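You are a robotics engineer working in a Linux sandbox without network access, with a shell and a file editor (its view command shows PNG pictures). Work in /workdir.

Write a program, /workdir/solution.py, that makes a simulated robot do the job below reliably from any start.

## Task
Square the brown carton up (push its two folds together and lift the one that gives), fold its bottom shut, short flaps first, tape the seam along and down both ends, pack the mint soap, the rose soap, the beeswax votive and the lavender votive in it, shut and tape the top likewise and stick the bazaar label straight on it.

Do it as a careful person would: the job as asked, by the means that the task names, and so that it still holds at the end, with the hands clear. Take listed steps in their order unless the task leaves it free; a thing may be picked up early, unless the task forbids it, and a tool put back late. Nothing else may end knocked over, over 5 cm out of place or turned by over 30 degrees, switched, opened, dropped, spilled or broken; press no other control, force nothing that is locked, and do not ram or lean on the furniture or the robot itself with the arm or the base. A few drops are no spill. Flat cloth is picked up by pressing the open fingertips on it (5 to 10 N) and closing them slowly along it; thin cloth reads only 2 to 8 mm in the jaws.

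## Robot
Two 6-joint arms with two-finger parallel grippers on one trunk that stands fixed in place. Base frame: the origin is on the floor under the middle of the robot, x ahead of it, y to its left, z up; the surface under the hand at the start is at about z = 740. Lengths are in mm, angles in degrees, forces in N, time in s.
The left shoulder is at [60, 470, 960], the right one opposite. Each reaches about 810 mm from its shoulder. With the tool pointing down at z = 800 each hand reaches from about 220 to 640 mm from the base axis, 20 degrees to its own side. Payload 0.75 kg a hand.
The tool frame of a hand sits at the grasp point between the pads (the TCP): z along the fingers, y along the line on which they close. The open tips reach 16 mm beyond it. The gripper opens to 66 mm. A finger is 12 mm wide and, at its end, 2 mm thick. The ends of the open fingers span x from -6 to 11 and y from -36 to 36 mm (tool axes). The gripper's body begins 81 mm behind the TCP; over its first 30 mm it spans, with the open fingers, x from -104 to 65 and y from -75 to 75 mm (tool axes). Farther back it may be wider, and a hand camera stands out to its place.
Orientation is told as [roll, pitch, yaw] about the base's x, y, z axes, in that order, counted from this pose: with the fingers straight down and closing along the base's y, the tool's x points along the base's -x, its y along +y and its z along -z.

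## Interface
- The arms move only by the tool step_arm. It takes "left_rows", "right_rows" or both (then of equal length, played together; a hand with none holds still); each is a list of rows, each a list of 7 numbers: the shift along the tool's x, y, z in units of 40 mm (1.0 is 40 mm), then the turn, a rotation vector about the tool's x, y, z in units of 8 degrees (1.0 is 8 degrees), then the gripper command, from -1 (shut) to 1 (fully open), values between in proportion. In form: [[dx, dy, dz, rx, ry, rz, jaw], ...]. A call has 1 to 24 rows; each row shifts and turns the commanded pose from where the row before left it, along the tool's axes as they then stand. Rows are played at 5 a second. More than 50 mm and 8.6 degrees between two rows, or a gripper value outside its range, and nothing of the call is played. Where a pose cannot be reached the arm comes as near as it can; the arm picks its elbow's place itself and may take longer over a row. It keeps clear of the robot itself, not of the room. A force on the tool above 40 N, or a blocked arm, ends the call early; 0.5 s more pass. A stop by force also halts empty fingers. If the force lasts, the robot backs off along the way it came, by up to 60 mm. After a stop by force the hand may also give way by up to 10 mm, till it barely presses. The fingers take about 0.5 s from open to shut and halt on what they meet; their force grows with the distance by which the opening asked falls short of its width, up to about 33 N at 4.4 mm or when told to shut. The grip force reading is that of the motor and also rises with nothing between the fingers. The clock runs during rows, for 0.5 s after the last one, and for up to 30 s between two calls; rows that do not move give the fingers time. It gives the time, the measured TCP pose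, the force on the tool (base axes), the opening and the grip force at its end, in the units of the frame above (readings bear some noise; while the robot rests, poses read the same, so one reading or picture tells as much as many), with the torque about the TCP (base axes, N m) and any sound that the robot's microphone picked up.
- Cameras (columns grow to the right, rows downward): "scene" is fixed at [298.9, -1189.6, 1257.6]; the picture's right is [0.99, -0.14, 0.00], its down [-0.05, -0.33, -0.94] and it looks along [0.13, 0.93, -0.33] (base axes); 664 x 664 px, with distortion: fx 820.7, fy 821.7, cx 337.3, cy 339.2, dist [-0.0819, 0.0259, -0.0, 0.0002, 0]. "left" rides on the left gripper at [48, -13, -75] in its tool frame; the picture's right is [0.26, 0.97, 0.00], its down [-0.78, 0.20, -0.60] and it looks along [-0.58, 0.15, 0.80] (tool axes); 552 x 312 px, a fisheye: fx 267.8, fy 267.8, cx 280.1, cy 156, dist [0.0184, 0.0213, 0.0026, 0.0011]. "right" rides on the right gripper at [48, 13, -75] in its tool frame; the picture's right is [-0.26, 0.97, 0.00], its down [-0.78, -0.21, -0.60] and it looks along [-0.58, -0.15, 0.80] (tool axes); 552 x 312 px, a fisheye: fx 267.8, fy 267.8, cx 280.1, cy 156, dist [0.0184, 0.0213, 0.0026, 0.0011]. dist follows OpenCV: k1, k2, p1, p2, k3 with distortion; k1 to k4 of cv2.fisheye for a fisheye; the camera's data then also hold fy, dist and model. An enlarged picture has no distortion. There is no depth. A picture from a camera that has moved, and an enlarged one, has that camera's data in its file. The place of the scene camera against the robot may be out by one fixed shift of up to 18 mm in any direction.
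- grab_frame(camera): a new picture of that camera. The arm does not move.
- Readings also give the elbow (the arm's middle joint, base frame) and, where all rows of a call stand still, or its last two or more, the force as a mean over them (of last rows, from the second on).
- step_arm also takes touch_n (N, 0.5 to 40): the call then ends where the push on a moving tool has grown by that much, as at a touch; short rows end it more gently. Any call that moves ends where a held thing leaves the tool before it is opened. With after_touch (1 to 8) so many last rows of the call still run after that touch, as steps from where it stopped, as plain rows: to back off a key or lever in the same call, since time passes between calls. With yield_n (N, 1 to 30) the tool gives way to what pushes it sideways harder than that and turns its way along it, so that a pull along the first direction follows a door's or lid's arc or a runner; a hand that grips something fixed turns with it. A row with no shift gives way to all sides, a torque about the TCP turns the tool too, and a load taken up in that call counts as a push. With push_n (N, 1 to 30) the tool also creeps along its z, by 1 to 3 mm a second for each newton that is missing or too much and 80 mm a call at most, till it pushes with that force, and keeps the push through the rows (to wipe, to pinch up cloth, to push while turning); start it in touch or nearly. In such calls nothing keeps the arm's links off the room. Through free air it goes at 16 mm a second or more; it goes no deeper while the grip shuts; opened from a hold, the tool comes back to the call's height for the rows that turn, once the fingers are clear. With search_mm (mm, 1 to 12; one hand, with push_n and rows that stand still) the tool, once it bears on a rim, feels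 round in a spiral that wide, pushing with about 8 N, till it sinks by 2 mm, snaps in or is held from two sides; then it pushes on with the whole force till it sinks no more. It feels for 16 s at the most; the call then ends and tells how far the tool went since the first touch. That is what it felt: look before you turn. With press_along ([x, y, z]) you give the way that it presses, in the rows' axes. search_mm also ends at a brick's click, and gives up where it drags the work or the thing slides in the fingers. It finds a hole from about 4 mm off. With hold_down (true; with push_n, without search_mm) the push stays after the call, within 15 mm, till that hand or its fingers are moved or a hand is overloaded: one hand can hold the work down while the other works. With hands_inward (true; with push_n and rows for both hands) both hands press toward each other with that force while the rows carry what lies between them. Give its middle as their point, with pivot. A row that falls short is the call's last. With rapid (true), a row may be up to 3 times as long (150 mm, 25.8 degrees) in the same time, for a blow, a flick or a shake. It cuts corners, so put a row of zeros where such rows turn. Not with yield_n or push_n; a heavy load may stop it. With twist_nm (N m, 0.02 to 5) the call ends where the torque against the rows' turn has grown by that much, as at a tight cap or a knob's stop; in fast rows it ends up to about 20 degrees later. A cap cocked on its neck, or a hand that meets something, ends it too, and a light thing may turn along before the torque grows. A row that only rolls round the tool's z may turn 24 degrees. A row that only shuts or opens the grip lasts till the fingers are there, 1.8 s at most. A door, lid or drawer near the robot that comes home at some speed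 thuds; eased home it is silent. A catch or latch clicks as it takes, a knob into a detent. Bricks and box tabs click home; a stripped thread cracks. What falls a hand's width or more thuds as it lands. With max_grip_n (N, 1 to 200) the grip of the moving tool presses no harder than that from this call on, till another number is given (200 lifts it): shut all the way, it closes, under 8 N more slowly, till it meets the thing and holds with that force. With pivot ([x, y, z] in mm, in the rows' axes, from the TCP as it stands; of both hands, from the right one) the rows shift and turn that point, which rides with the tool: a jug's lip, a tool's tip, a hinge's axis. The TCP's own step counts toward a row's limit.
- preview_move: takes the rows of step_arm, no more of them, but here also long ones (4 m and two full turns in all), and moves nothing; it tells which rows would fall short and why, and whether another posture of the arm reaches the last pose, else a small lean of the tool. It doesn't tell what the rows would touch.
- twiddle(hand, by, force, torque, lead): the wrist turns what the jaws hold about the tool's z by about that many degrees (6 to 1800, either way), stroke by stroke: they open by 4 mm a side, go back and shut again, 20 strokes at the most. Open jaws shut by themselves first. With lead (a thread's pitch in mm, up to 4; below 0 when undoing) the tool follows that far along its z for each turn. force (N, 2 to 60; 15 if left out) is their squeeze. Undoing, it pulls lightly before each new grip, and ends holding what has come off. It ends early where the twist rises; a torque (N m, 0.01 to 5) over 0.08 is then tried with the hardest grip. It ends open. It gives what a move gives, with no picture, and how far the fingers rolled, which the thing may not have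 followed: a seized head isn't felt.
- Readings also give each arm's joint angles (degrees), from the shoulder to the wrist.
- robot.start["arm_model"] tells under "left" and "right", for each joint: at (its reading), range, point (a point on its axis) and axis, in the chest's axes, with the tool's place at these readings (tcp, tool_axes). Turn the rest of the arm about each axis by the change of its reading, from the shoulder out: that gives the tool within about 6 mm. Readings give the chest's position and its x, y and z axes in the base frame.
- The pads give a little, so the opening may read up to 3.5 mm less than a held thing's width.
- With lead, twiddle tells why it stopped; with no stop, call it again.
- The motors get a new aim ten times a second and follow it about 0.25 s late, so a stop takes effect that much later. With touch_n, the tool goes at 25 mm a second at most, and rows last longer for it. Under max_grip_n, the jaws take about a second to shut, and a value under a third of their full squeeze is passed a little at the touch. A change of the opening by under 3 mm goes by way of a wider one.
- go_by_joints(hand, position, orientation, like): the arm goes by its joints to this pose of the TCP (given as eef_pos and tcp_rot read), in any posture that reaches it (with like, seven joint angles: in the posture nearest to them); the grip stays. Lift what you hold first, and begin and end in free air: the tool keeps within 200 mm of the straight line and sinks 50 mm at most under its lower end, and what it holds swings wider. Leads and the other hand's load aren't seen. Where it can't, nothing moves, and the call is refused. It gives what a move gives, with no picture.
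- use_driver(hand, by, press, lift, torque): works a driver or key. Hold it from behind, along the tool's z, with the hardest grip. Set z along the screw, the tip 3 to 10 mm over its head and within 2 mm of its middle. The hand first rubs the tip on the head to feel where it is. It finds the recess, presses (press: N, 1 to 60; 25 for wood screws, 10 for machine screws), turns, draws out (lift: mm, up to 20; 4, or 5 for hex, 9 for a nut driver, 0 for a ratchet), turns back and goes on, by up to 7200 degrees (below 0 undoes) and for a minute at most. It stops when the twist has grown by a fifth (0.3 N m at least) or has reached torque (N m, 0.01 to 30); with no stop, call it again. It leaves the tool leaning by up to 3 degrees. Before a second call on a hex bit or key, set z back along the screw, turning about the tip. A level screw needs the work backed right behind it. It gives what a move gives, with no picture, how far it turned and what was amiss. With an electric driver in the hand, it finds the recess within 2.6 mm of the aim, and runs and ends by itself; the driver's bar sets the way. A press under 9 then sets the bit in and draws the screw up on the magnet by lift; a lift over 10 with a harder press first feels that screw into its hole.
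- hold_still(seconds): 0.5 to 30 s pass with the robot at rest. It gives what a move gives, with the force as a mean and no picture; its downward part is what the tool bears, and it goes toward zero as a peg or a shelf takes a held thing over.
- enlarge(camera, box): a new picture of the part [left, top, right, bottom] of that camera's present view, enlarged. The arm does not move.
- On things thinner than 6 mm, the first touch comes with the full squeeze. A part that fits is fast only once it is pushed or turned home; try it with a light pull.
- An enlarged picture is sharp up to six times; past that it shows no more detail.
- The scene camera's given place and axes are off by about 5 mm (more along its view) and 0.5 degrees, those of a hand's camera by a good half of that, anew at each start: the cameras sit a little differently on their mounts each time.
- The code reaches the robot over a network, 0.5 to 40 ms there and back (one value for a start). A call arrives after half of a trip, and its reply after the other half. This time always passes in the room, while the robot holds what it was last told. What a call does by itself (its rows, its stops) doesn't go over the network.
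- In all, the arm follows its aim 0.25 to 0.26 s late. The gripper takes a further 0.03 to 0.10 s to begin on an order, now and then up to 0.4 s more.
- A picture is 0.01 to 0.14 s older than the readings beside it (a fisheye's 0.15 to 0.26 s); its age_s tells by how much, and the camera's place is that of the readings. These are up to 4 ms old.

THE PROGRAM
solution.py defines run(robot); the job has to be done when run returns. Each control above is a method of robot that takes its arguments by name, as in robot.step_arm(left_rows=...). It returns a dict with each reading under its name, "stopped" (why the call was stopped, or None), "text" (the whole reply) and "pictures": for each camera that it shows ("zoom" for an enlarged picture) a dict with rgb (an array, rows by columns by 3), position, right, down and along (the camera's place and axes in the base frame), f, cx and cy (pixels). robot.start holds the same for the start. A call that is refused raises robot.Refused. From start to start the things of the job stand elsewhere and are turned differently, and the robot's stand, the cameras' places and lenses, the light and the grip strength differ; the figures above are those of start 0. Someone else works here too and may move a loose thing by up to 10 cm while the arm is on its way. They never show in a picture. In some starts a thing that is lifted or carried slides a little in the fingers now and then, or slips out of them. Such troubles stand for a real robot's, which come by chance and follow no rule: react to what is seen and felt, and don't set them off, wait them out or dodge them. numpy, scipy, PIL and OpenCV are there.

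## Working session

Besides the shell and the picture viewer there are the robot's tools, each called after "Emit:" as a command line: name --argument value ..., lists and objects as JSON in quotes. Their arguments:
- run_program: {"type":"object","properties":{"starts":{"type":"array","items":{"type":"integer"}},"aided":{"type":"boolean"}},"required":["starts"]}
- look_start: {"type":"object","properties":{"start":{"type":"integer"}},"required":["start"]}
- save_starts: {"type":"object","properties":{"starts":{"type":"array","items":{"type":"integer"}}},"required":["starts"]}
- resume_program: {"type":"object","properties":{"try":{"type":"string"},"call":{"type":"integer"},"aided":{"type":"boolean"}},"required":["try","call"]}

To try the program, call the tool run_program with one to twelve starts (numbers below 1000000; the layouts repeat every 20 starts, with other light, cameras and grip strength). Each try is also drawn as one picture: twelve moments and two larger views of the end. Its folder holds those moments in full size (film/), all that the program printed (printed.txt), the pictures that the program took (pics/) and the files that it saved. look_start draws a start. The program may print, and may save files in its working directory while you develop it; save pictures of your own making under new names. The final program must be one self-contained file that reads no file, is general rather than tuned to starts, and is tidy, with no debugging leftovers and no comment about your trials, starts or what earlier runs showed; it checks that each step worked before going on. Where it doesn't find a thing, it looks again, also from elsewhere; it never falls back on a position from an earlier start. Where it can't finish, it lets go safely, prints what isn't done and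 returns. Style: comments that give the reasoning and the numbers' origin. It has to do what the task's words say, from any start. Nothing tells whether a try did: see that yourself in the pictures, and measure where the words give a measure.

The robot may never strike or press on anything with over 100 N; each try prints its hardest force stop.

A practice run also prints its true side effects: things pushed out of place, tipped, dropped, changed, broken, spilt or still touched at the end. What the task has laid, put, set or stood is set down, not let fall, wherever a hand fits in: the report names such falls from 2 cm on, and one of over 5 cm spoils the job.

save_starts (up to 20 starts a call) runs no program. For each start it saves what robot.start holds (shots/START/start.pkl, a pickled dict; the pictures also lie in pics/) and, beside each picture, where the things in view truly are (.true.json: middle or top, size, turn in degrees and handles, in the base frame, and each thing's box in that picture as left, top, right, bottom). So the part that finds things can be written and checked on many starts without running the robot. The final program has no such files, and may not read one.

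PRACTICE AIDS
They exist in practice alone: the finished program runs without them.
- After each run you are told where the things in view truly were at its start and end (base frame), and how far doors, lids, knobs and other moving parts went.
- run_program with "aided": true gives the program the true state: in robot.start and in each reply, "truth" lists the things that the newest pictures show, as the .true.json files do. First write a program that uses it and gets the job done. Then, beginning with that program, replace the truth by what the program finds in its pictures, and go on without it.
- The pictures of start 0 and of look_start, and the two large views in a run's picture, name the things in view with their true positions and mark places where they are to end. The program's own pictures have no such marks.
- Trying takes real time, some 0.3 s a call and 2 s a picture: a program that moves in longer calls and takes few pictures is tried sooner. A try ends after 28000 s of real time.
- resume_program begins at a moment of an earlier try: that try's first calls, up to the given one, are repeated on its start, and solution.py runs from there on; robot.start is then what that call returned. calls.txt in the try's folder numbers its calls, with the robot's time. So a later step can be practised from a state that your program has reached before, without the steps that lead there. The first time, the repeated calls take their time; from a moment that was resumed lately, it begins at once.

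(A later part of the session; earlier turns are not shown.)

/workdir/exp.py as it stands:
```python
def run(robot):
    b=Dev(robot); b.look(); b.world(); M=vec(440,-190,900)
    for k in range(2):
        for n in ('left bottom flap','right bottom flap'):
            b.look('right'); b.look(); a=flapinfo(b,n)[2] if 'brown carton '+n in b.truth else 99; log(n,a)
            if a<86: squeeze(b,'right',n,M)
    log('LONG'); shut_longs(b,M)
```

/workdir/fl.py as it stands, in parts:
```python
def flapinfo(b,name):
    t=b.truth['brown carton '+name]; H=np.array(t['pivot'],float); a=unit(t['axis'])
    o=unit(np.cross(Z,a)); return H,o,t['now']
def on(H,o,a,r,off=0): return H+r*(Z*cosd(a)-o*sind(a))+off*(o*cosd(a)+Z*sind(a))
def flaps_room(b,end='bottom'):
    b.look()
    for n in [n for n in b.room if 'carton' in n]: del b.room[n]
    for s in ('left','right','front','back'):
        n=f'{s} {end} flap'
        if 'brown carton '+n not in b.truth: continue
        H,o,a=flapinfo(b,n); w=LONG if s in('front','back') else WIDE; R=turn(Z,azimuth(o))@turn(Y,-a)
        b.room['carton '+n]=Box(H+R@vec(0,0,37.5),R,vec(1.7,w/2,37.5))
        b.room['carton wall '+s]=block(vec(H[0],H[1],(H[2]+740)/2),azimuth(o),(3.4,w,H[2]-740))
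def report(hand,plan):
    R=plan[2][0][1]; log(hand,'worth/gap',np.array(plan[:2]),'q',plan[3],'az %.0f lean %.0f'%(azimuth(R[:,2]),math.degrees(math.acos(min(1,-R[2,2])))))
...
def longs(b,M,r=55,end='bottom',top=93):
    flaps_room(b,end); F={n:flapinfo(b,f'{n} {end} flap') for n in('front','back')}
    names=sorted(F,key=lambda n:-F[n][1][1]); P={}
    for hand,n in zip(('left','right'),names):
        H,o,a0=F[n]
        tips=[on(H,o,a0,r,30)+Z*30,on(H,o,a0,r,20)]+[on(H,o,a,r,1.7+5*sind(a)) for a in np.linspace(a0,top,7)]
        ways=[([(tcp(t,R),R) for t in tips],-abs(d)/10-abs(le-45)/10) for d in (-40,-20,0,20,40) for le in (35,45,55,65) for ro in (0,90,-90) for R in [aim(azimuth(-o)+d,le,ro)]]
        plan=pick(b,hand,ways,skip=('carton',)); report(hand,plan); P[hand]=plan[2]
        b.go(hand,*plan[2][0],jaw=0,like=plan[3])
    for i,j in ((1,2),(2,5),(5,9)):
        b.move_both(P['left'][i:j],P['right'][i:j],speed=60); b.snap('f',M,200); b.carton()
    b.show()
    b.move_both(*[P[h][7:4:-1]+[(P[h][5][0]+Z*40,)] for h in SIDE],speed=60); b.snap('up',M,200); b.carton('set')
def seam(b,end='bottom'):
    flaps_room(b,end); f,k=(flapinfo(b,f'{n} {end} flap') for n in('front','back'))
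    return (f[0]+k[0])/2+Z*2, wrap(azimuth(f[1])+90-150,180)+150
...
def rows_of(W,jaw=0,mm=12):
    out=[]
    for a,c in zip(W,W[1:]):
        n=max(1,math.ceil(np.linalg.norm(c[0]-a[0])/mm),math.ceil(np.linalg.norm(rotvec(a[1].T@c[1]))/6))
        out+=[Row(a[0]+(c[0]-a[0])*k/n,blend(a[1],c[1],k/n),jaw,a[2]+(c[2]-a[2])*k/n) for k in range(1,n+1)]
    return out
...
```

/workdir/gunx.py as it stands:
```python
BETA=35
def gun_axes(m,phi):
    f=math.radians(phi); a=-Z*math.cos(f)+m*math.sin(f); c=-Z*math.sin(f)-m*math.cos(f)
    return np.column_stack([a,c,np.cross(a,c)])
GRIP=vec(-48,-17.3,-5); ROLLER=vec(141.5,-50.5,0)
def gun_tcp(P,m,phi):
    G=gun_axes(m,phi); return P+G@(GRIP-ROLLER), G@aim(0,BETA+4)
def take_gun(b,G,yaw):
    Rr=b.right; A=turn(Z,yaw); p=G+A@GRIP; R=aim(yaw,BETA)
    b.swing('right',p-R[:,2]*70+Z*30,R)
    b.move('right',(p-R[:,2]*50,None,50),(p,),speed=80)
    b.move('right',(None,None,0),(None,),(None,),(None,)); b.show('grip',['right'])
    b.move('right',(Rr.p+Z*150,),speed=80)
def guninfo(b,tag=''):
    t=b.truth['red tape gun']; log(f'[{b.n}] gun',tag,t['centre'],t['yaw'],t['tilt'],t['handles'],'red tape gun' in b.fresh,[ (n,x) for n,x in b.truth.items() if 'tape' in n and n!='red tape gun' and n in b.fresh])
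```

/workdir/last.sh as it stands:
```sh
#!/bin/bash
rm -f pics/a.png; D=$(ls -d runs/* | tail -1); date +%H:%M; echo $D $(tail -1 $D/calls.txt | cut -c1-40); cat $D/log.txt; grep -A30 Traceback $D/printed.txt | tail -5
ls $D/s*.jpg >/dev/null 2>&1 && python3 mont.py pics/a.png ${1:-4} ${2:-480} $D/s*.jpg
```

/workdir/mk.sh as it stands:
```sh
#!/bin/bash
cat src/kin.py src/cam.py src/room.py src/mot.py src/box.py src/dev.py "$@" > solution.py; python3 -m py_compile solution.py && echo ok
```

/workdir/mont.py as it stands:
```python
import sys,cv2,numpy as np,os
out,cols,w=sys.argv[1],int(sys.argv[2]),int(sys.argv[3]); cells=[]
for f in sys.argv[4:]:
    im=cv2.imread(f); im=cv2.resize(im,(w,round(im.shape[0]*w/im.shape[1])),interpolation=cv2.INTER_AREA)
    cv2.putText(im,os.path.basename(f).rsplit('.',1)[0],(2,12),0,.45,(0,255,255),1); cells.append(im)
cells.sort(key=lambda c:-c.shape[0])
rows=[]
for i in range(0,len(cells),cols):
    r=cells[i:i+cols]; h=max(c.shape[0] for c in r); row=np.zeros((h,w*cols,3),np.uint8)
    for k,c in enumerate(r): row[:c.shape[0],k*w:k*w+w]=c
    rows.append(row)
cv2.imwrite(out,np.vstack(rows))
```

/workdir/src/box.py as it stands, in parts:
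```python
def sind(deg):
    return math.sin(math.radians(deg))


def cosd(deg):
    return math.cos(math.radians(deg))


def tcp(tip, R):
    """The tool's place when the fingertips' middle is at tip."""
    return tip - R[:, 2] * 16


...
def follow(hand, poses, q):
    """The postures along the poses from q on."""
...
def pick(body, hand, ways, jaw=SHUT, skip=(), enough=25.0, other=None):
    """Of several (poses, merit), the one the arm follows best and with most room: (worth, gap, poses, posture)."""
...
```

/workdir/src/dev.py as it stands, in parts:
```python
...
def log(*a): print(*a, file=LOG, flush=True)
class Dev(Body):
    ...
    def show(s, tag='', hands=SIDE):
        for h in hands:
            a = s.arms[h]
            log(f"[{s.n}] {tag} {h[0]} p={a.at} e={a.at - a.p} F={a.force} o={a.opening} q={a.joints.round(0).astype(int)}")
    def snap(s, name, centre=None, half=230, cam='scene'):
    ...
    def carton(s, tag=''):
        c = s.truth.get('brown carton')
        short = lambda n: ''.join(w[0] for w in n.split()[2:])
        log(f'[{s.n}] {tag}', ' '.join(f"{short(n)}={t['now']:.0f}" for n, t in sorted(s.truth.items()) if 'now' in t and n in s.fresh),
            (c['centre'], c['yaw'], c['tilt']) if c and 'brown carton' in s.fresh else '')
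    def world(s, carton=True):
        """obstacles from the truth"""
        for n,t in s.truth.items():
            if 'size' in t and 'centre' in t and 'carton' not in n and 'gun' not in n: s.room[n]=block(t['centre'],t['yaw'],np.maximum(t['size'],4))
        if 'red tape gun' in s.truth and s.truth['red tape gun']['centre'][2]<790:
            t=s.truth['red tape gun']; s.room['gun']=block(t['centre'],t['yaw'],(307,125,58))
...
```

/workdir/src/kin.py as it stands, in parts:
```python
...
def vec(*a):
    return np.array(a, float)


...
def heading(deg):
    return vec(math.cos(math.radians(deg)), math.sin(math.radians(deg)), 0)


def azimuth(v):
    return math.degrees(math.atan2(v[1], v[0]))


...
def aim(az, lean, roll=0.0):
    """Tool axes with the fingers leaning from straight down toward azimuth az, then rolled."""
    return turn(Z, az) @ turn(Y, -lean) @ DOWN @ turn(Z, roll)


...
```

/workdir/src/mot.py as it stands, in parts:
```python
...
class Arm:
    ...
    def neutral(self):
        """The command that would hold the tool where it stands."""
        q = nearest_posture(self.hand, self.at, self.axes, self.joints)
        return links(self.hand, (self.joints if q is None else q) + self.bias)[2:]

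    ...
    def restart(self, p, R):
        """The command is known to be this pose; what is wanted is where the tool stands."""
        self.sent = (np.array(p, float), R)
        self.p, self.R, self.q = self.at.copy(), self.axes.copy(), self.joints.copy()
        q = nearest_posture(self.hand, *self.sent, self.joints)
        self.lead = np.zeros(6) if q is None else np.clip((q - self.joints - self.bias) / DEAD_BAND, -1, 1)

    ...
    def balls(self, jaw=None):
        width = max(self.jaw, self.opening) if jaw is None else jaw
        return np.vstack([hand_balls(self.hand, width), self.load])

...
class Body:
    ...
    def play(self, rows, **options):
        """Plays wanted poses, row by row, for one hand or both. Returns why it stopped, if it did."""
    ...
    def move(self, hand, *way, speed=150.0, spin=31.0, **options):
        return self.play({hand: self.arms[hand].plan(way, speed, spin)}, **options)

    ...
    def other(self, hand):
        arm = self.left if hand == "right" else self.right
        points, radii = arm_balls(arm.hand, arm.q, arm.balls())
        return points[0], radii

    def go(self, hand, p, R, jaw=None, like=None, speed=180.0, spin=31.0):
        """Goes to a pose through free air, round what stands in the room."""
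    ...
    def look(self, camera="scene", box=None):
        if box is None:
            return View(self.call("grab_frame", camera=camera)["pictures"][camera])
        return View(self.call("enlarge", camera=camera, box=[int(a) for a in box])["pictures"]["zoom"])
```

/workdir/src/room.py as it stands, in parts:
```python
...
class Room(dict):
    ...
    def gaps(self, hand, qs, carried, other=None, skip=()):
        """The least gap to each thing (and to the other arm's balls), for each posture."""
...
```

Emit:
resume_program --try "044_start13" --call 115 --aided true

```text
start 13: the program ran to its end; ended at 168 s after 31 calls; force stops 0; side effects: bazaar carton back bottom is still touched; bazaar carton front bottom is still touched; picture: runs/045_start13/film.png
truly, at the start (base frame, mm): brown carton middle [460.0, -50.0, 742.0], turned -90.0 degrees; mint soap middle [413.0, 246.0, 753.0], turned -174.0 degrees; brown carton inside top [415.0, -50.0, 818.0], turned -90.0 degrees; rose soap middle [516.0, 263.0, 753.0], turned -86.0 degrees; beeswax votive middle [401.0, 97.0, 758.0], turned 82.0 degrees; lavender votive middle [643.0, 102.0, 758.0], turned 173.0 degrees; bazaar label middle [625.0, 220.0, 815.0], turned -90.0 degrees; brown carton front bottom flap middle [371.0, -50.0, 742.0], turned to 0.0 degrees (shut 90.0, open 0.0); brown carton left bottom flap middle [375.0, -15.0, 748.0], turned to 0.0 degrees (shut 90.0, open 0.0); brown carton back bottom flap middle [371.0, -200.0, 751.0], turned to 0.0 degrees (shut 90.0, open 0.0); brown carton left wall middle [460.0, -15.0, 748.0], turned to 2.0 degrees (shut 90.0, open 0.0); brown carton back wall middle [460.0, -200.0, 751.0], turned to 178.0 degrees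 (shut 90.0, open 0.0); brown carton right bottom flap middle [375.0, -235.0, 744.0], turned to -0.0 degrees (shut 90.0, open 0.0); label feeder middle [651.0, 220.0, 777.0], turned -90.0 degrees; brown carton right wall middle [460.0, -235.0, 744.0], turned to 2.0 degrees (shut 90.0, open 0.0); brown carton left top flap middle [545.0, -15.0, 748.0], turned to 0.0 degrees (shut 90.0, open 0.0)
truly, at the end (base frame, mm): brown carton middle [549.0, -82.0, 866.0], turned 142.0 degrees; mint soap middle [413.0, 246.0, 753.0], turned -174.0 degrees; brown carton inside top [502.0, -143.0, 911.0], turned 142.0 degrees; rose soap middle [516.0, 263.0, 753.0], turned -86.0 degrees; beeswax votive middle [402.0, 118.0, 758.0], turned 81.0 degrees; brown carton right bottom flap middle [440.0, -97.0, 912.0], turned to 92.1 degrees (shut 90.0, open 0.0); brown carton back bottom flap middle [452.0, -198.0, 955.0], turned to 4.3 degrees (shut 90.0, open 0.0); brown carton right wall middle [411.0, -73.0, 866.0], turned to 87.4 degrees (shut 90.0, open 0.0); brown carton front bottom flap middle [525.0, -112.0, 917.0], turned to 90.4 degrees (shut 90.0, open 0.0); brown carton back wall middle [450.0, -200.0, 867.0], turned to 92.6 degrees (shut 90.0, open 0.0); brown carton left bottom flap middle [559.0, -185.0, 912.0], turned to 91.5 degrees (shut 90.0, open 0.0); brown carton right top flap middle [411.0, -73.0, 781.0], turned to -0.0 degrees (shut 90.0, open 0.0); brown carton back top flap middle [449.0, -201.0, 778.0], turned to -1.7 degrees (shut 90.0, open 0.0); brown carton left wall middle [588.0, -209.0, 867.0], turned to 87.4 degrees (shut 90.0, open 0.0); brown carton left top flap middle [588.0, -209.0, 782.0], turned to 0.0 degrees (shut 90.0, open 0.0); red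 tape gun middle [504.0, -451.0, 769.0], turned 10.0 degrees
truly, parts that move: brown carton front bottom flap turns from 90 (shut) to 0 (open) degrees: 0 at the start, -1.4 to 90.4 on the way, 90.4 at the end; brown carton left bottom flap turns from 90 (shut) to 0 (open) degrees: 0 at the start, 0 to 172 on the way, 91.5 at the end; brown carton back bottom flap turns from 90 (shut) to 0 (open) degrees: 0 at the start, -1.5 to 14.1 on the way, 4.3 at the end; brown carton left wall turns from 90 (shut) to 0 (open) degrees: 2 at the start, 2 to 87.6 on the way, 87.4 at the end; brown carton back wall turns from 90 (shut) to 0 (open) degrees: 178 at the start, 92.4 to 178 on the way, 92.6 at the end; brown carton right bottom flap turns from 90 (shut) to 0 (open) degrees: -0 at the start, -0 to 163.4 on the way, 92.1 at the end; brown carton right wall turns from 90 (shut) to 0 (open) degrees: 2 at the start, 2 to 87.6 on the way, 87.4 at the end; brown carton left top flap turns from 90 (shut) to 0 (open) degrees: 0 at the start, 0 to 0 on the way, 0 at the end
```

```bash
cd /workdir && ./last.sh 4 400 | cut -c1-150
```

```text
20:05
runs/045_start13 146 167.7 s grab_frame
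left bottom flap 59.7
right worth/gap [-2.2 -1. ] q [ 26.3  33.8  49.8   0.   96.3 -12.2] az 0 lean 0
(-90, 0, 12)
[7] sq r p=[ 516.4 -233.2  919.3] e=[-1.4  3.5  3. ] F=[0.8 1.2 5.5] o=65.9 q=[ 27  34  66   0  79 -12]
[8]  bbf=-1 btf=-0 bw=93 fbf=-1 ftf=1 lbf=103 ltf=0 lw=87 rbf=93 rw=87 ([500.0, -117.0, 866.0], 131.0, 90)
[9] sq r p=[ 520.7 -237.   892.4] e=[0.8 2.4 3.4] F=[0.6 0.  7.5] o=8.1 q=[ 27  36  69   0  75 -12]
[10]  bbf=-1 btf=0 bw=93 fbf=-1 ftf=1 lbf=172 ltf=0 lw=87 rbf=92 rw=87 ([499.0, -115.0, 866.0], 131.0, 90)
[12] set bbf=-1 bw=93 fbf=-1 ftf=1 lbf=94 ltf=0 lw=87 rbf=92 rw=87 ([510.0, -127.0, 866.0], 130.0, 90)
right bottom flap 92.5
left bottom flap 93.9
right bottom flap 92.5
LONG
left worth/gap [-6.7  2.5] q [35.4 52.2 41.8 69.7 64.3 95.4] az -99 lean 70
right worth/gap [10.2 12.2] q [ 40.6 -14.3 119.1  -0.1  45.2   0.1] az 41 lean 30
[23]  bbf=14 btf=0 bw=93 fbf=25 ftf=7 lbf=94 lw=87 rbf=92 rtf=-0 rw=87 ([531.0, -110.0, 866.0], 136.0, 90)
[23]  l p=[468.3 -75.9 964.9] e=[21.6 13.5 -0.2] F=[14.4 -2.4  2.5] o=0.0 q=[40 51 53 75 55 87]
[23]  r p=[ 391.1 -188.8  966.4] e=[-2.3 -4.5 -7. ] F=[-11.6 -10.7   1.8] o=0.0 q=[ 40   0 113   0  38   0]
[25]  bbf=2 btf=-4 bw=92 fbf=66 ftf=3 lbf=92 lw=88 rbf=92 rtf=-0 rw=88 ([549.0, -82.0, 866.0], 142.0, 90)
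[25]  l p=[437.5 -98.  948.5] e=[-2.1 -2.4 -6.7] F=[ 4.8 -0.5  5.4] o=0.0 q=[43 52 54 76 54 85]
[25]  r p=[ 406.  -176.8  930.3] e=[-2.5 -5.3 -7.3] F=[-2.3 -3.3 10.5] o=0.0 q=[ 40   7 112   0  33   0]
[27]  bbf=2 btf=-4 bw=93 fbf=90 ftf=3 lbf=92 lw=87 rbf=92 rtf=-0 rw=87 ([549.0, -82.0, 866.0], 142.0, 90)
[27]  l p=[ 422.4 -114.5  919.8] e=[18.8 11.9 -8.7] F=[ 3.8  1.6 10.5] o=0.0 q=[46 53 57 79 48 80]
[27]  r p=[ 406.2 -176.5  930.1] e=[-2.3 -5.  -6.8] F=[-3.  -2.7 12.4] o=0.0 q=[ 40   7 112   0  32   0]
[31] held bbf=4 btf=-2 bw=93 fbf=90 ftf=2 lbf=92 lw=87 rbf=92 rtf=-0 rw=87 ([549.0, -82.0, 866.0], 142.0, 90)
[31]  l p=[ 421.4 -114.9  919.4] e=[17.8 11.5 -9.1] F=[ 2.7  1.  18.2] o=0.0 q=[46 52 58 79 48 79]
[31]  r p=[ 409.3 -175.1  992.9] e=[ 0.8 -3.6 -4. ] F=[-0.6 -1.6 -5. ] o=0.0 q=[ 40   3 105   0  43   0]
```

```bash
cd /workdir
cat >> fl.py <<'E'
def shut_longs(b,M,r=58,end='bottom'):
    C,m=seam(b,end); F={n:flapinfo(b,f'{n} {end} flap') for n in('front','back')}; e=heading(m); O=np.zeros(3); L,Rr=b.left,b.right
    nl,nr=sorted(F,key=lambda n:-F[n][1][1]); f_=F[nl][1]
    T=C+e*92+f_*25-Z*6
    plan=pick(b,'left',[([(tcp(t,R),R) for t in (T+e*50+Z*50,T+Z*22,T)],-abs(d)/5-abs(le-60)/5) for d in (-10,0,10) for le in (55,60,65) for R in [aim(m+180+d,le,180)]],skip=('carton l','carton r','carton wall')); report('left',plan)
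    W=plan[2]; b.go('left',*W[0],jaw=0,like=plan[3]); b.move('left',W[1]); b.snap('l',cam='left')
    L.push=-Z*14; b.move('left',W[2],(None,),speed=50); b.show('hold',['left'])
    H,o,a0=F[nr]; H=H+e*15
    f=lambda a,rr=r:-(o*cosd(a)+Z*sind(a))*11*(.425*a+6*min(1,a/10))/rr
    tips=[(on(H,o,0,r,30)+Z*30,O),(on(H,o,0,r+4,20),O),(on(H,o,0,r+4,1.7),O)]+[(on(H,o,a,r,1.7+4*sind(a)),f(a)) for a in (15,30,45,60,75,90)]+[(on(H,o,90,r,4),-Z*14)]
    plan=pick(b,'right',[([(tcp(t,R),R) for t,_ in tips],-abs(d)/10-abs(le-40)/3) for d in (-20,0,20,40) for le in (35,40,45,50) for R in [aim(azimuth(-o)+d,le,0)]],skip=('carton f','carton b'),other=b.other('left')); report('right',plan)
    P=[(*w,t[1]) for w,t in zip(plan[2],tips)]; b.go('right',*plan[2][0],jaw=0,like=plan[3])
    for i,j in ((0,6),(5,10)): b.play({'right':rows_of(P[i:j])}); b.snap('r',M,200); b.carton(); b.show('',['right'])
    L.push=O; b.move('left',(None,),W[1],W[0])
    H,o,a0=flapinfo(b,f'{nl} {end} flap'); H=H+e*60; flaps_room(b,end)
    tips=[(on(H,o,0,r,35)+Z*20,O),(on(H,o,0,r+4,20),O),(on(H,o,0,r+4,1.7),O)]+[(on(H,o,a,r+4,1.7+5*sind(a)),f(a)) for a in (15,30,45)]+[(H-o*72+Z*26,-Z*6-o*4),(H-o*95+Z*14,-Z*6-o*3),(H-o*95+Z*6,-Z*10),(H-o*95+Z*6,-Z*18)]
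    plan=pick(b,'left',[([(tcp(t,R),R) for t,_ in tips],-abs(d)/10-abs(le-65)/5) for d in (0,20,30,40) for le in (60,65,70) for R in [aim(azimuth(-o)+d,le,180)]],skip=('carton f','carton b'),other=b.other('right')); report('left',plan)
    P=[(*w,t[1]) for w,t in zip(plan[2],tips)]; b.go('left',*plan[2][0],jaw=0,like=plan[3])
    for i,j in ((0,6),(5,10)): b.play({'left':rows_of(P[i:j])}); b.snap('l',M,200); b.carton(); b.show('',['left'])
    Rr.push=O; b.move('right',(None,),(Rr.p+Z*60,),speed=60); b.snap('held',M,200); b.snap('held',cam='left'); b.carton('held')
E
./mk.sh gunx.py sq.py fl.py tp.py exp.py; python3 dry.py 13 045 12; tail -12 /tmp/dry/log.txt | grep worth
```

```text
ok
dry ok 32 calls 38 s
right worth/gap [-1.7 12. ] q [ 52.2 -19.6 133.  -50.5  31.4  67.7] az 21 lean 50
left worth/gap [-32.1 -23. ] q [34.9 52.8 41.9 70.1 64.5 94.4] az -99 lean 70
```

Emit:
resume_program --try "044_start13" --call 115 --aided true

```text
start 13: the program ran to its end; ended at 192 s after 41 calls; force stops 0; side effects: none; picture: runs/046_start13/film.png
truly, at the start (base frame, mm): brown carton middle [460.0, -50.0, 742.0], turned -90.0 degrees; mint soap middle [413.0, 246.0, 753.0], turned -174.0 degrees; brown carton inside top [415.0, -50.0, 818.0], turned -90.0 degrees; rose soap middle [516.0, 263.0, 753.0], turned -86.0 degrees; beeswax votive middle [401.0, 97.0, 758.0], turned 82.0 degrees; lavender votive middle [643.0, 102.0, 758.0], turned 173.0 degrees; bazaar label middle [625.0, 220.0, 815.0], turned -90.0 degrees; brown carton front bottom flap middle [371.0, -50.0, 742.0], turned to 0.0 degrees (shut 90.0, open 0.0); brown carton left bottom flap middle [375.0, -15.0, 748.0], turned to 0.0 degrees (shut 90.0, open 0.0);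 brown carton back bottom flap middle [371.0, -200.0, 751.0], turned to 0.0 degrees (shut 90.0, open 0.0); brown carton left wall middle [460.0, -15.0, 748.0], turned to 2.0 degrees (shut 90.0, open 0.0); brown carton back wall middle [460.0, -200.0, 751.0], turned to 178.0 degrees (shut 90.0, open 0.0); brown carton right bottom flap middle [375.0, -235.0, 744.0], turned to -0.0 degrees (shut 90.0, open 0.0); label feeder middle [651.0, 220.0, 777.0], turned -90.0 degrees; brown carton right wall middle [460.0, -235.0, 744.0], turned to 2.0 degrees (shut 90.0, open 0.0); brown carton left top flap middle [545.0, -15.0, 748.0], turned to 0.0 degrees (shut 90.0, open 0.0)
truly, at the end (base frame, mm): brown carton middle [450.0, -166.0, 866.0], turned 146.0 degrees; mint soap middle [413.0, 246.0, 753.0], turned -174.0 degrees; brown carton inside top [408.0, -230.0, 911.0], turned 146.0 degrees; rose soap middle [516.0, 263.0, 753.0], turned -86.0 degrees; beeswax votive middle [402.0, 118.0, 758.0], turned 81.0 degrees; brown carton front bottom flap middle [450.0, -166.0, 955.0], turned to 1.0 degrees (shut 90.0, open 0.0); brown carton back bottom flap middle [376.0, -264.0, 940.0], turned to 53.5 degrees (shut 90.0, open 0.0); brown carton right bottom flap middle [343.0, -188.0, 910.0], turned to 95.2 degrees (shut 90.0, open 0.0); brown carton right wall middle [312.0, -166.0, 866.0], turned to 87.4 degrees (shut 90.0, open 0.0); brown carton left bottom flap middle [467.0, -268.0, 911.0], turned to 93.6 degrees (shut 90.0, open 0.0); brown carton front top flap middle [451.0, -165.0, 778.0], turned to -1.2 degrees (shut 90.0, open 0.0); brown carton right top flap middle [312.0, -165.0, 781.0], turned to -0.2 degrees (shut 90.0, open 0.0); brown carton back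 wall middle [359.0, -290.0, 866.0], turned to 92.6 degrees (shut 90.0, open 0.0); brown carton left wall middle [498.0, -290.0, 866.0], turned to 87.4 degrees (shut 90.0, open 0.0); brown carton back top flap middle [362.0, -286.0, 778.0], turned to 6.5 degrees (shut 90.0, open 0.0); brown carton left top flap middle [498.0, -290.0, 781.0], turned to 0.3 degrees (shut 90.0, open 0.0)
truly, parts that move: brown carton front bottom flap turns from 90 (shut) to 0 (open) degrees: 0 at the start, -1.4 to 7.7 on the way, 1 at the end; brown carton left bottom flap turns from 90 (shut) to 0 (open) degrees: 0 at the start, 0 to 165.4 on the way, 93.6 at the end; brown carton back bottom flap turns from 90 (shut) to 0 (open) degrees: 0 at the start, -1.4 to 90.7 on the way, 53.5 at the end; brown carton left wall turns from 90 (shut) to 0 (open) degrees: 2 at the start, 2 to 87.5 on the way, 87.4 at the end; brown carton back wall turns from 90 (shut) to 0 (open) degrees: 178 at the start, 92.5 to 178 on the way, 92.6 at the end; brown carton right bottom flap turns from 90 (shut) to 0 (open) degrees: -0 at the start, -0 to 115 on the way, 95.2 at the end; brown carton right wall turns from 90 (shut) to 0 (open) degrees: 2 at the start, 2 to 87.5 on the way, 87.4 at the end; brown carton left top flap turns from 90 (shut) to 0 (open) degrees: 0 at the start, 0 to 0.3 on the way, 0.3 at the end
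```

```bash
cd /workdir && ./last.sh 4 400 | sed -n '1,2p;/LONG/,$p' | cut -c1-150
```

```text
20:08
runs/046_start13 156 192.2 s grab_frame
LONG
left worth/gap [16.1 38.9] q [ 67.3  23.7  97.8 -97.7  25.3 -68.9] az -39 lean 65
[24] hold l p=[397.9 -81.3 926.5] e=[-0.6 -0.2  6.7] F=[-2.7  6.3 21.8] o=0.0 q=[  65   36   86 -101   24  -66]
right worth/gap [-1.9 12.4] q [ 51.6 -19.9 133.3 -50.1  31.   66.9] az 21 lean 50
[27]  bbf=27 bw=92 fbf=-1 ftf=10 lbf=93 lw=88 rbf=104 rtf=-0 rw=88 ([523.0, -120.0, 865.0], 131.0, 90)
[27]  r p=[ 399.3 -193.1  975.8] e=[ 1.8 -0.8  4.3] F=[-6.8 -5.2  8.3] o=0.0 q=[ 49  -3 126 -66  24  83]
[29]  bbf=91 btf=-2 bw=92 fbf=-1 lbf=94 lw=88 rbf=104 rtf=-0 rw=88 ([519.0, -123.0, 866.0], 131.0, 90)
[29]  r p=[ 413.1 -178.2  935.9] e=[0.2 1.  4.6] F=[-1.9 -0.6 17. ] o=0.0 q=[ 48   5 125 -81  21 100]
left worth/gap [-36.4 -25. ] q [34.4 53.7 40.2 69.7 64.5 95.4] az -99 lean 70
[36]  bbf=91 btf=16 bw=92 fbf=8 lbf=94 lw=88 rbf=104 rtf=-0 rw=88 ([500.0, -141.0, 866.0], 131.0, 91)
[36]  l p=[449.9 -92.4 967.5] e=[-1.2 -1.3 -2.5] F=[13.6 -7.2  0.5] o=0.0 q=[42 51 51 74 55 89]
[38]  bbf=91 bw=93 fbf=1 ftf=-3 lbf=94 lw=87 rbf=102 rtf=-0 rw=87 ([483.0, -152.0, 866.0], 134.0, 91)
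[38]  l p=[ 439.2 -100.9  888.3] e=[ 29.3  26.4 -40.2] F=[6.9 1.3 1.9] o=0.0 q=[44 55 57 77 47 82]
[41] held bbf=54 btf=6 bw=93 fbf=1 ftf=-1 lbf=94 lw=87 rbf=95 rtf=-0 rw=87 ([450.0, -166.0, 866.0], 146.0, 90)
```

View /workdir/pics/a.png

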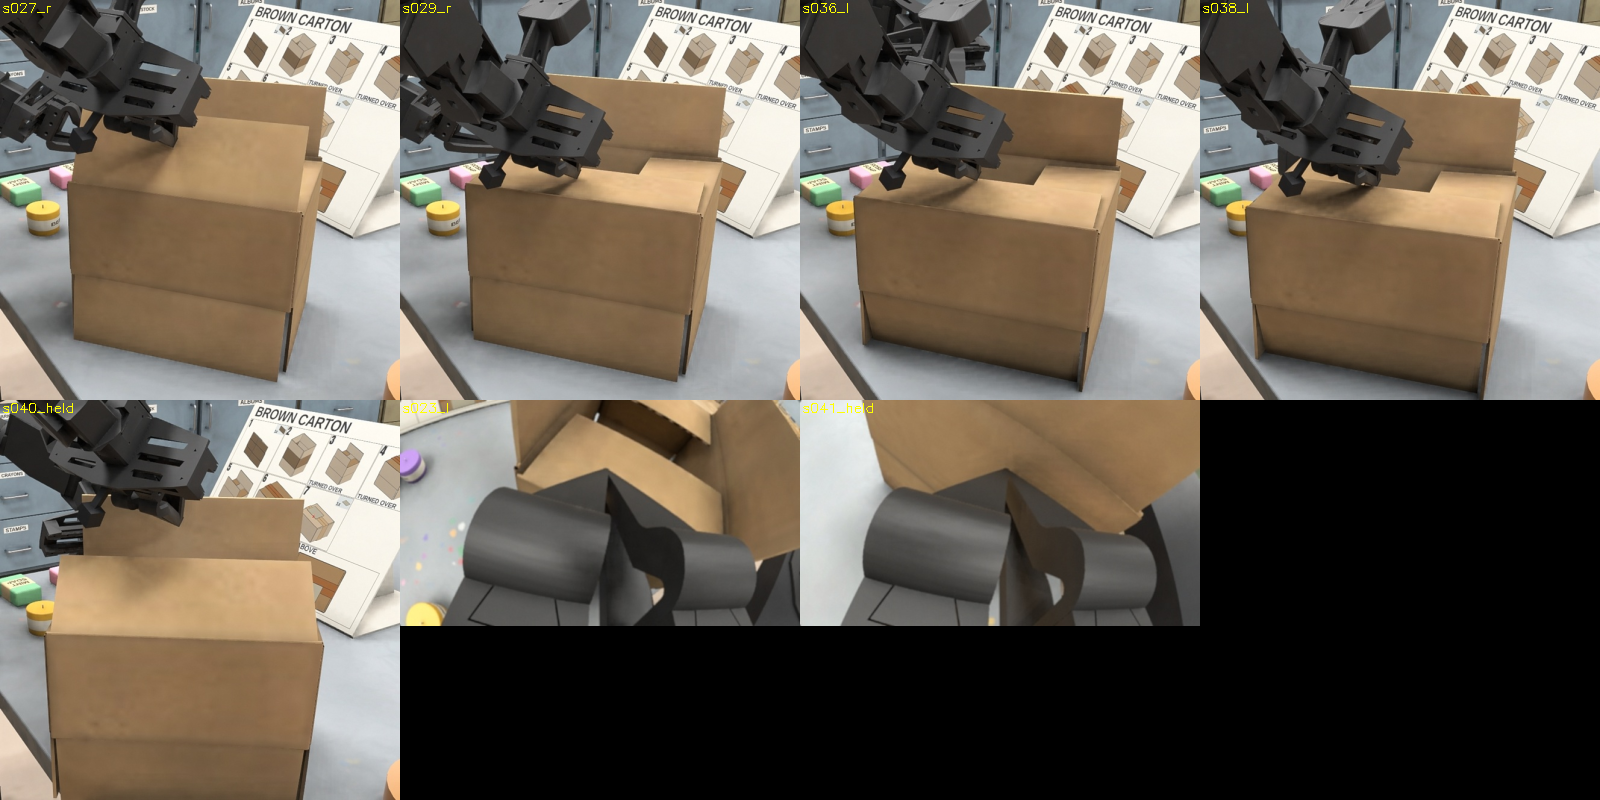

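```bash
cd /workdir && cat > exp.py <<'E'
def run(robot):
    b=Dev(robot); b.look(); b.world(); M=vec(460,-170,900); end='bottom'; r=58
    C,m=seam(b,end); e=heading(m); O=np.zeros(3); L,Rr=b.left,b.right; b.carton(); b.show()
    Rr.push=-Z*14; Rr.restart(*Rr.neutral()); Rr.p=Rr.at-Z*4; b.move('right',(None,))
    b.move('left',(L.p+Z*25,),(L.p+Z*50+e*50,))
    H,o,a0=flapinfo(b,f'front {end} flap'); H=H+e*60; flaps_room(b,end)
    f=lambda a,rr=r:-(o*cosd(a)+Z*sind(a))*11*(.425*a+6*min(1,a/10))/rr
    tips=[(on(H,o,0,r,35)+Z*20,O),(on(H,o,0,r+10,20),O),(on(H,o,0,r+10,1.7),O)]+[(on(H,o,a,r+10,1.7+5*sind(a)),f(a)) for a in (10,20,30,45)]+[(H-o*72+Z*32,-Z*6-o*4),(H-o*95+Z*14,-Z*6-o*3),(H-o*95+Z*6,-Z*10),(H-o*95+Z*6,-Z*18)]
    plan=pick(b,'left',[([(tcp(t,R),R) for t,_ in tips],-abs(d)/10-abs(le-65)/5) for d in (0,20,30,40) for le in (60,65,70) for R in [aim(azimuth(-o)+d,le,180)]],skip=('carton f','carton b'),other=b.other('right')); report('left',plan)
    log({k:v.round() for k,v in b.room.gaps('left',follow('left',plan[2],plan[3]),L.balls(0),b.other('right')).items() if v.min()<10})
    P=[(*w,t[1]) for w,t in zip(plan[2],tips)]; b.go('left',*plan[2][0],jaw=0,like=plan[3])
    for i in range(1,10):
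        b.play({'left':rows_of(P[i-(i==1):i+2])}); b.snap('l',M,200); b.carton(); b.show()
        if i in (1,3,5): b.snap('l',cam='left')
E
./mk.sh gunx.py sq.py fl.py tp.py exp.py
```

```text
ok
```

Emit:
resume_program --try "046_start13" --call 144 --aided true

```text
start 13: the program ran to its end; ended at 194 s after 30 calls; force stops 0; side effects: bazaar carton is still touched; bazaar carton back bottom is still touched; picture: runs/047_start13/film.png
truly, at the start (base frame, mm): brown carton middle [460.0, -50.0, 742.0], turned -90.0 degrees; mint soap middle [413.0, 246.0, 753.0], turned -174.0 degrees; brown carton inside top [415.0, -50.0, 818.0], turned -90.0 degrees; rose soap middle [516.0, 263.0, 753.0], turned -86.0 degrees; beeswax votive middle [401.0, 97.0, 758.0], turned 82.0 degrees; lavender votive middle [643.0, 102.0, 758.0], turned 173.0 degrees; bazaar label middle [625.0, 220.0, 815.0], turned -90.0 degrees; brown carton front bottom flap middle [371.0, -50.0, 742.0], turned to 0.0 degrees (shut 90.0, open 0.0); brown carton left bottom flap middle [375.0, -15.0, 748.0], turned to 0.0 degrees (shut 90.0, open 0.0); brown carton back bottom flap middle [371.0, -200.0, 751.0], turned to 0.0 degrees (shut 90.0, open 0.0); brown carton left wall middle [460.0, -15.0, 748.0], turned to 2.0 degrees (shut 90.0, open 0.0); brown carton back wall middle [460.0, -200.0, 751.0], turned to 178.0 degrees (shut 90.0, open 0.0); brown carton right bottom flap middle [375.0, -235.0, 744.0], turned to -0.0 degrees (shut 90.0, open 0.0); label feeder middle [651.0, 220.0, 777.0], turned -90.0 degrees; brown carton right wall middle [460.0, -235.0, 744.0], turned to 2.0 degrees (shut 90.0, open 0.0); brown carton left top flap middle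 [545.0, -15.0, 748.0], turned to 0.0 degrees (shut 90.0, open 0.0)
truly, at the end (base frame, mm): brown carton middle [488.0, -134.0, 865.0], turned 136.0 degrees; mint soap middle [413.0, 246.0, 753.0], turned -174.0 degrees; brown carton inside top [434.0, -189.0, 908.0], turned 136.0 degrees; rose soap middle [516.0, 263.0, 753.0], turned -86.0 degrees; beeswax votive middle [402.0, 118.0, 758.0], turned 81.0 degrees; brown carton back bottom flap middle [403.0, -213.0, 913.0], turned to 91.1 degrees (shut 90.0, open 0.0); brown carton right bottom flap middle [376.0, -134.0, 894.0], turned to 115.8 degrees (shut 90.0, open 0.0); brown carton front bottom flap middle [483.0, -140.0, 953.0], turned to 10.0 degrees (shut 90.0, open 0.0); brown carton left bottom flap middle [486.0, -238.0, 906.0], turned to 97.2 degrees (shut 90.0, open 0.0); brown carton back wall middle [377.0, -240.0, 862.0], turned to 92.3 degrees (shut 90.0, open 0.0); brown carton right wall middle [353.0, -109.0, 864.0], turned to 87.7 degrees (shut 90.0, open 0.0); brown carton left wall middle [513.0, -265.0, 864.0], turned to 87.7 degrees (shut 90.0, open 0.0); brown carton right top flap middle [354.0, -107.0, 779.0], turned to -0.3 degrees (shut 90.0, open 0.0); brown carton back top flap middle [387.0, -229.0, 776.0], turned to 19.1 degrees (shut 90.0, open 0.0); brown carton left top flap middle [514.0, -264.0, 779.0], turned to 0.3 degrees (shut 90.0, open 0.0); red tape gun middle [504.0, -451.0, 769.0], turned 10.0 degrees
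truly, parts that move: brown carton front bottom flap turns from 90 (shut) to 0 (open) degrees: 0 at the start, -1.4 to 26.8 on the way, 10 at the end; brown carton left bottom flap turns from 90 (shut) to 0 (open) degrees: 0 at the start, 0 to 167.1 on the way, 97.2 at the end; brown carton back bottom flap turns from 90 (shut) to 0 (open) degrees: 0 at the start, -1.4 to 91.1 on the way, 91.1 at the end; brown carton left wall turns from 90 (shut) to 0 (open) degrees: 2 at the start, 2 to 87.8 on the way, 87.7 at the end; brown carton back wall turns from 90 (shut) to 0 (open) degrees: 178 at the start, 92.2 to 178 on the way, 92.3 at the end; brown carton right bottom flap turns from 90 (shut) to 0 (open) degrees: -0 at the start, -0 to 115.8 on the way, 115.8 at the end; brown carton right wall turns from 90 (shut) to 0 (open) degrees: 2 at the start, 2 to 87.8 on the way, 87.7 at the end; brown carton left top flap turns from 90 (shut) to 0 (open) degrees: 0 at the start, 0 to 0.3 on the way, 0.3 at the end
```

```bash
cd /workdir && ./last.sh 4 400 | cut -c1-250
```

```text
20:11
runs/047_start13 174 194.5 s enlarge
[2]  bbf=91 btf=-0 bw=92 fbf=-1 ftf=4 lbf=96 lw=88 rbf=115 rtf=-0 rw=88 ([513.0, -123.0, 866.0], 132.0, 90)
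[2]  l p=[402.6 -78.5 925.6] e=[0. 0. 0.] F=[ 2.5 -0.7 19.2] o=0.0 q=[  65   36   86 -101   24  -66]
[2]  r p=[ 412.7 -179.2  936. ] e=[0. 0. 0.] F=[ 0.6  1.5 15. ] o=0.0 q=[ 49   5 125 -83  22 102]
left worth/gap [-22. -17.] q [34.5 45.3 56.2 73.5 58.5 88.5] az -95 lean 70
{'carton right bottom flap': array([99., 84., 75., 71., 66., 60., 49., 29., 11.,  3.,  3.]), 'carton wall right': array([100.,  85.,  76.,  72.,  68.,  62.,  50.,  30.,  12.,   4.,   4.]), 'carton front bottom flap': array([ 33.,  17.,  -1.,  -7., -1
[11]  bbf=91 btf=0 bw=92 fbf=-1 ftf=4 lbf=97 lw=88 rbf=115 rtf=-0 rw=88 ([510.0, -113.0, 866.0], 135.0, 90)
[11]  l p=[471.1 -52.7 982.6] e=[-1.4 -0.6 -7.9] F=[ 14.8 -10.8  -3.2] o=0.0 q=[38 45 60 76 55 86]
[11]  r p=[ 412.8 -179.5  935. ] e=[ 0.1 -0.3  3. ] F=[-2.1 -1.7 33.9] o=0.0 q=[ 48   5 126 -85  21 104]
[14]  bbf=91 btf=3 bw=92 fbf=2 ftf=1 lbf=97 lw=88 rbf=115 rtf=-0 rw=88 ([508.0, -116.0, 866.0], 135.0, 90)
[14]  l p=[458.2 -64.  982.2] e=[-6.6 -4.2 -7.7] F=[13.1 -9.9 -1.9] o=0.0 q=[40 45 60 76 54 86]
[14]  r p=[ 412.8 -179.5  935. ] e=[ 0.1 -0.3  3. ] F=[-0.5 -2.1 32.3] o=0.0 q=[ 48   5 126 -85  21 104]
[16]  bbf=91 btf=7 bw=92 fbf=4 ftf=-3 lbf=97 lw=88 rbf=115 rtf=-0 rw=88 ([503.0, -120.0, 866.0], 135.0, 90)
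[16]  l p=[451.3 -70.7 982.2] e=[-5.9 -3.2 -5.3] F=[ 14.9 -10.2  -0.3] o=0.0 q=[41 44 61 77 52 86]
[16]  r p=[ 412.7 -179.7  934.7] e=[ 0.  -0.5  2.7] F=[-0.9 -2.1 30.5] o=0.0 q=[ 48   5 126 -85  21 104]
[19]  bbf=91 btf=12 bw=92 fbf=6 ftf=-8 lbf=97 lw=88 rbf=115 rtf=-0 rw=88 ([498.0, -125.0, 866.0], 135.0, 90)
[19]  l p=[444.9 -77.  981.2] e=[-5.  -2.3 -2.3] F=[10.  -6.   1.4] o=0.0 q=[42 44 62 78 51 85]
[19]  r p=[ 412.1 -180.3  934. ] e=[-0.6 -1.1  2. ] F=[-1.5 -2.7 30.1] o=0.0 q=[ 48   5 126 -85  21 104]
[21]  bbf=91 btf=19 bw=92 fbf=9 ftf=-10 lbf=97 lw=88 rbf=115 rtf=-0 rw=88 ([492.0, -132.0, 865.0], 135.0, 91)
[21]  l p=[435.4 -86.9 972.7] e=[-4.6 -2.2 -1.6] F=[3.3 1.3 5.8] o=0.0 q=[43 45 62 78 50 84]
[21]  r p=[ 411.5 -180.9  932.2] e=[-1.2 -1.7  0.2] F=[-1.5 -3.1 31.3] o=0.0 q=[ 48   5 126 -85  21 104]
[24]  bbf=91 btf=19 bw=92 fbf=15 ftf=-10 lbf=97 ltf=0 lw=88 rbf=115 rtf=-0 rw=88 ([492.0, -132.0, 865.0], 135.0, 91)
[24]  l p=[436.3 -93.  956.8] e=[15.9 11.2  2.3] F=[6.9 4.8 9.9] o=0.0 q=[44 46 64 81 46 81]
[24]  r p=[ 411.6 -181.   932.1] e=[-1.1 -1.8  0.1] F=[-2.5 -2.  32.4] o=0.0 q=[ 48   5 126 -85  21 104]
[26]  bbf=91 btf=19 bw=92 fbf=25 ftf=-10 lbf=97 ltf=0 lw=88 rbf=115 rtf=-0 rw=88 ([492.0, -132.0, 865.0], 135.0, 91)
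[26]  l p=[438.9 -98.7 944.1] e=[34.7 21.8  7.6] F=[ 3.7 11.5 13.2] o=0.0 q=[45 47 64 84 44 79]
[26]  r p=[ 411.7 -181.1  932. ] e=[-1.  -1.9  0. ] F=[-1.7 -2.1 31.8] o=0.0 q=[ 48   5 126 -85  21 104]
[28]  bbf=91 btf=19 bw=92 fbf=27 ftf=-10 lbf=97 ltf=0 lw=88 rbf=115 rtf=-0 rw=88 ([492.0, -132.0, 865.0], 135.0, 91)
[28]  l p=[442.2 -98.  937. ] e=[38.  22.5  8.5] F=[ 3.4  7.1 15.6] o=0.0 q=[45 48 64 84 43 78]
[28]  r p=[ 411.6 -181.1  932. ] e=[-1.1 -1.9  0. ] F=[-3.5 -2.8 32.4] o=0.0 q=[ 48   5 126 -85  21 104]
[30]  bbf=91 btf=19 bw=92 fbf=10 ftf=-10 lbf=97 ltf=0 lw=88 rbf=116 rtf=-0 rw=88 ([488.0, -134.0, 865.0], 136.0, 91)
[30]  l p=[444.8 -88.4 898.2] e=[ 40.6  32.1 -30.3] F=[6.7 5.3 4.2] o=0.0 q=[44 50 65 82 42 78]
[30]  r p=[ 411.7 -181.   932.1] e=[-1.  -1.8  0.1] F=[-1.5 -2.9 32.3] o=0.0 q=[ 48   5 126 -85  21 104]
```

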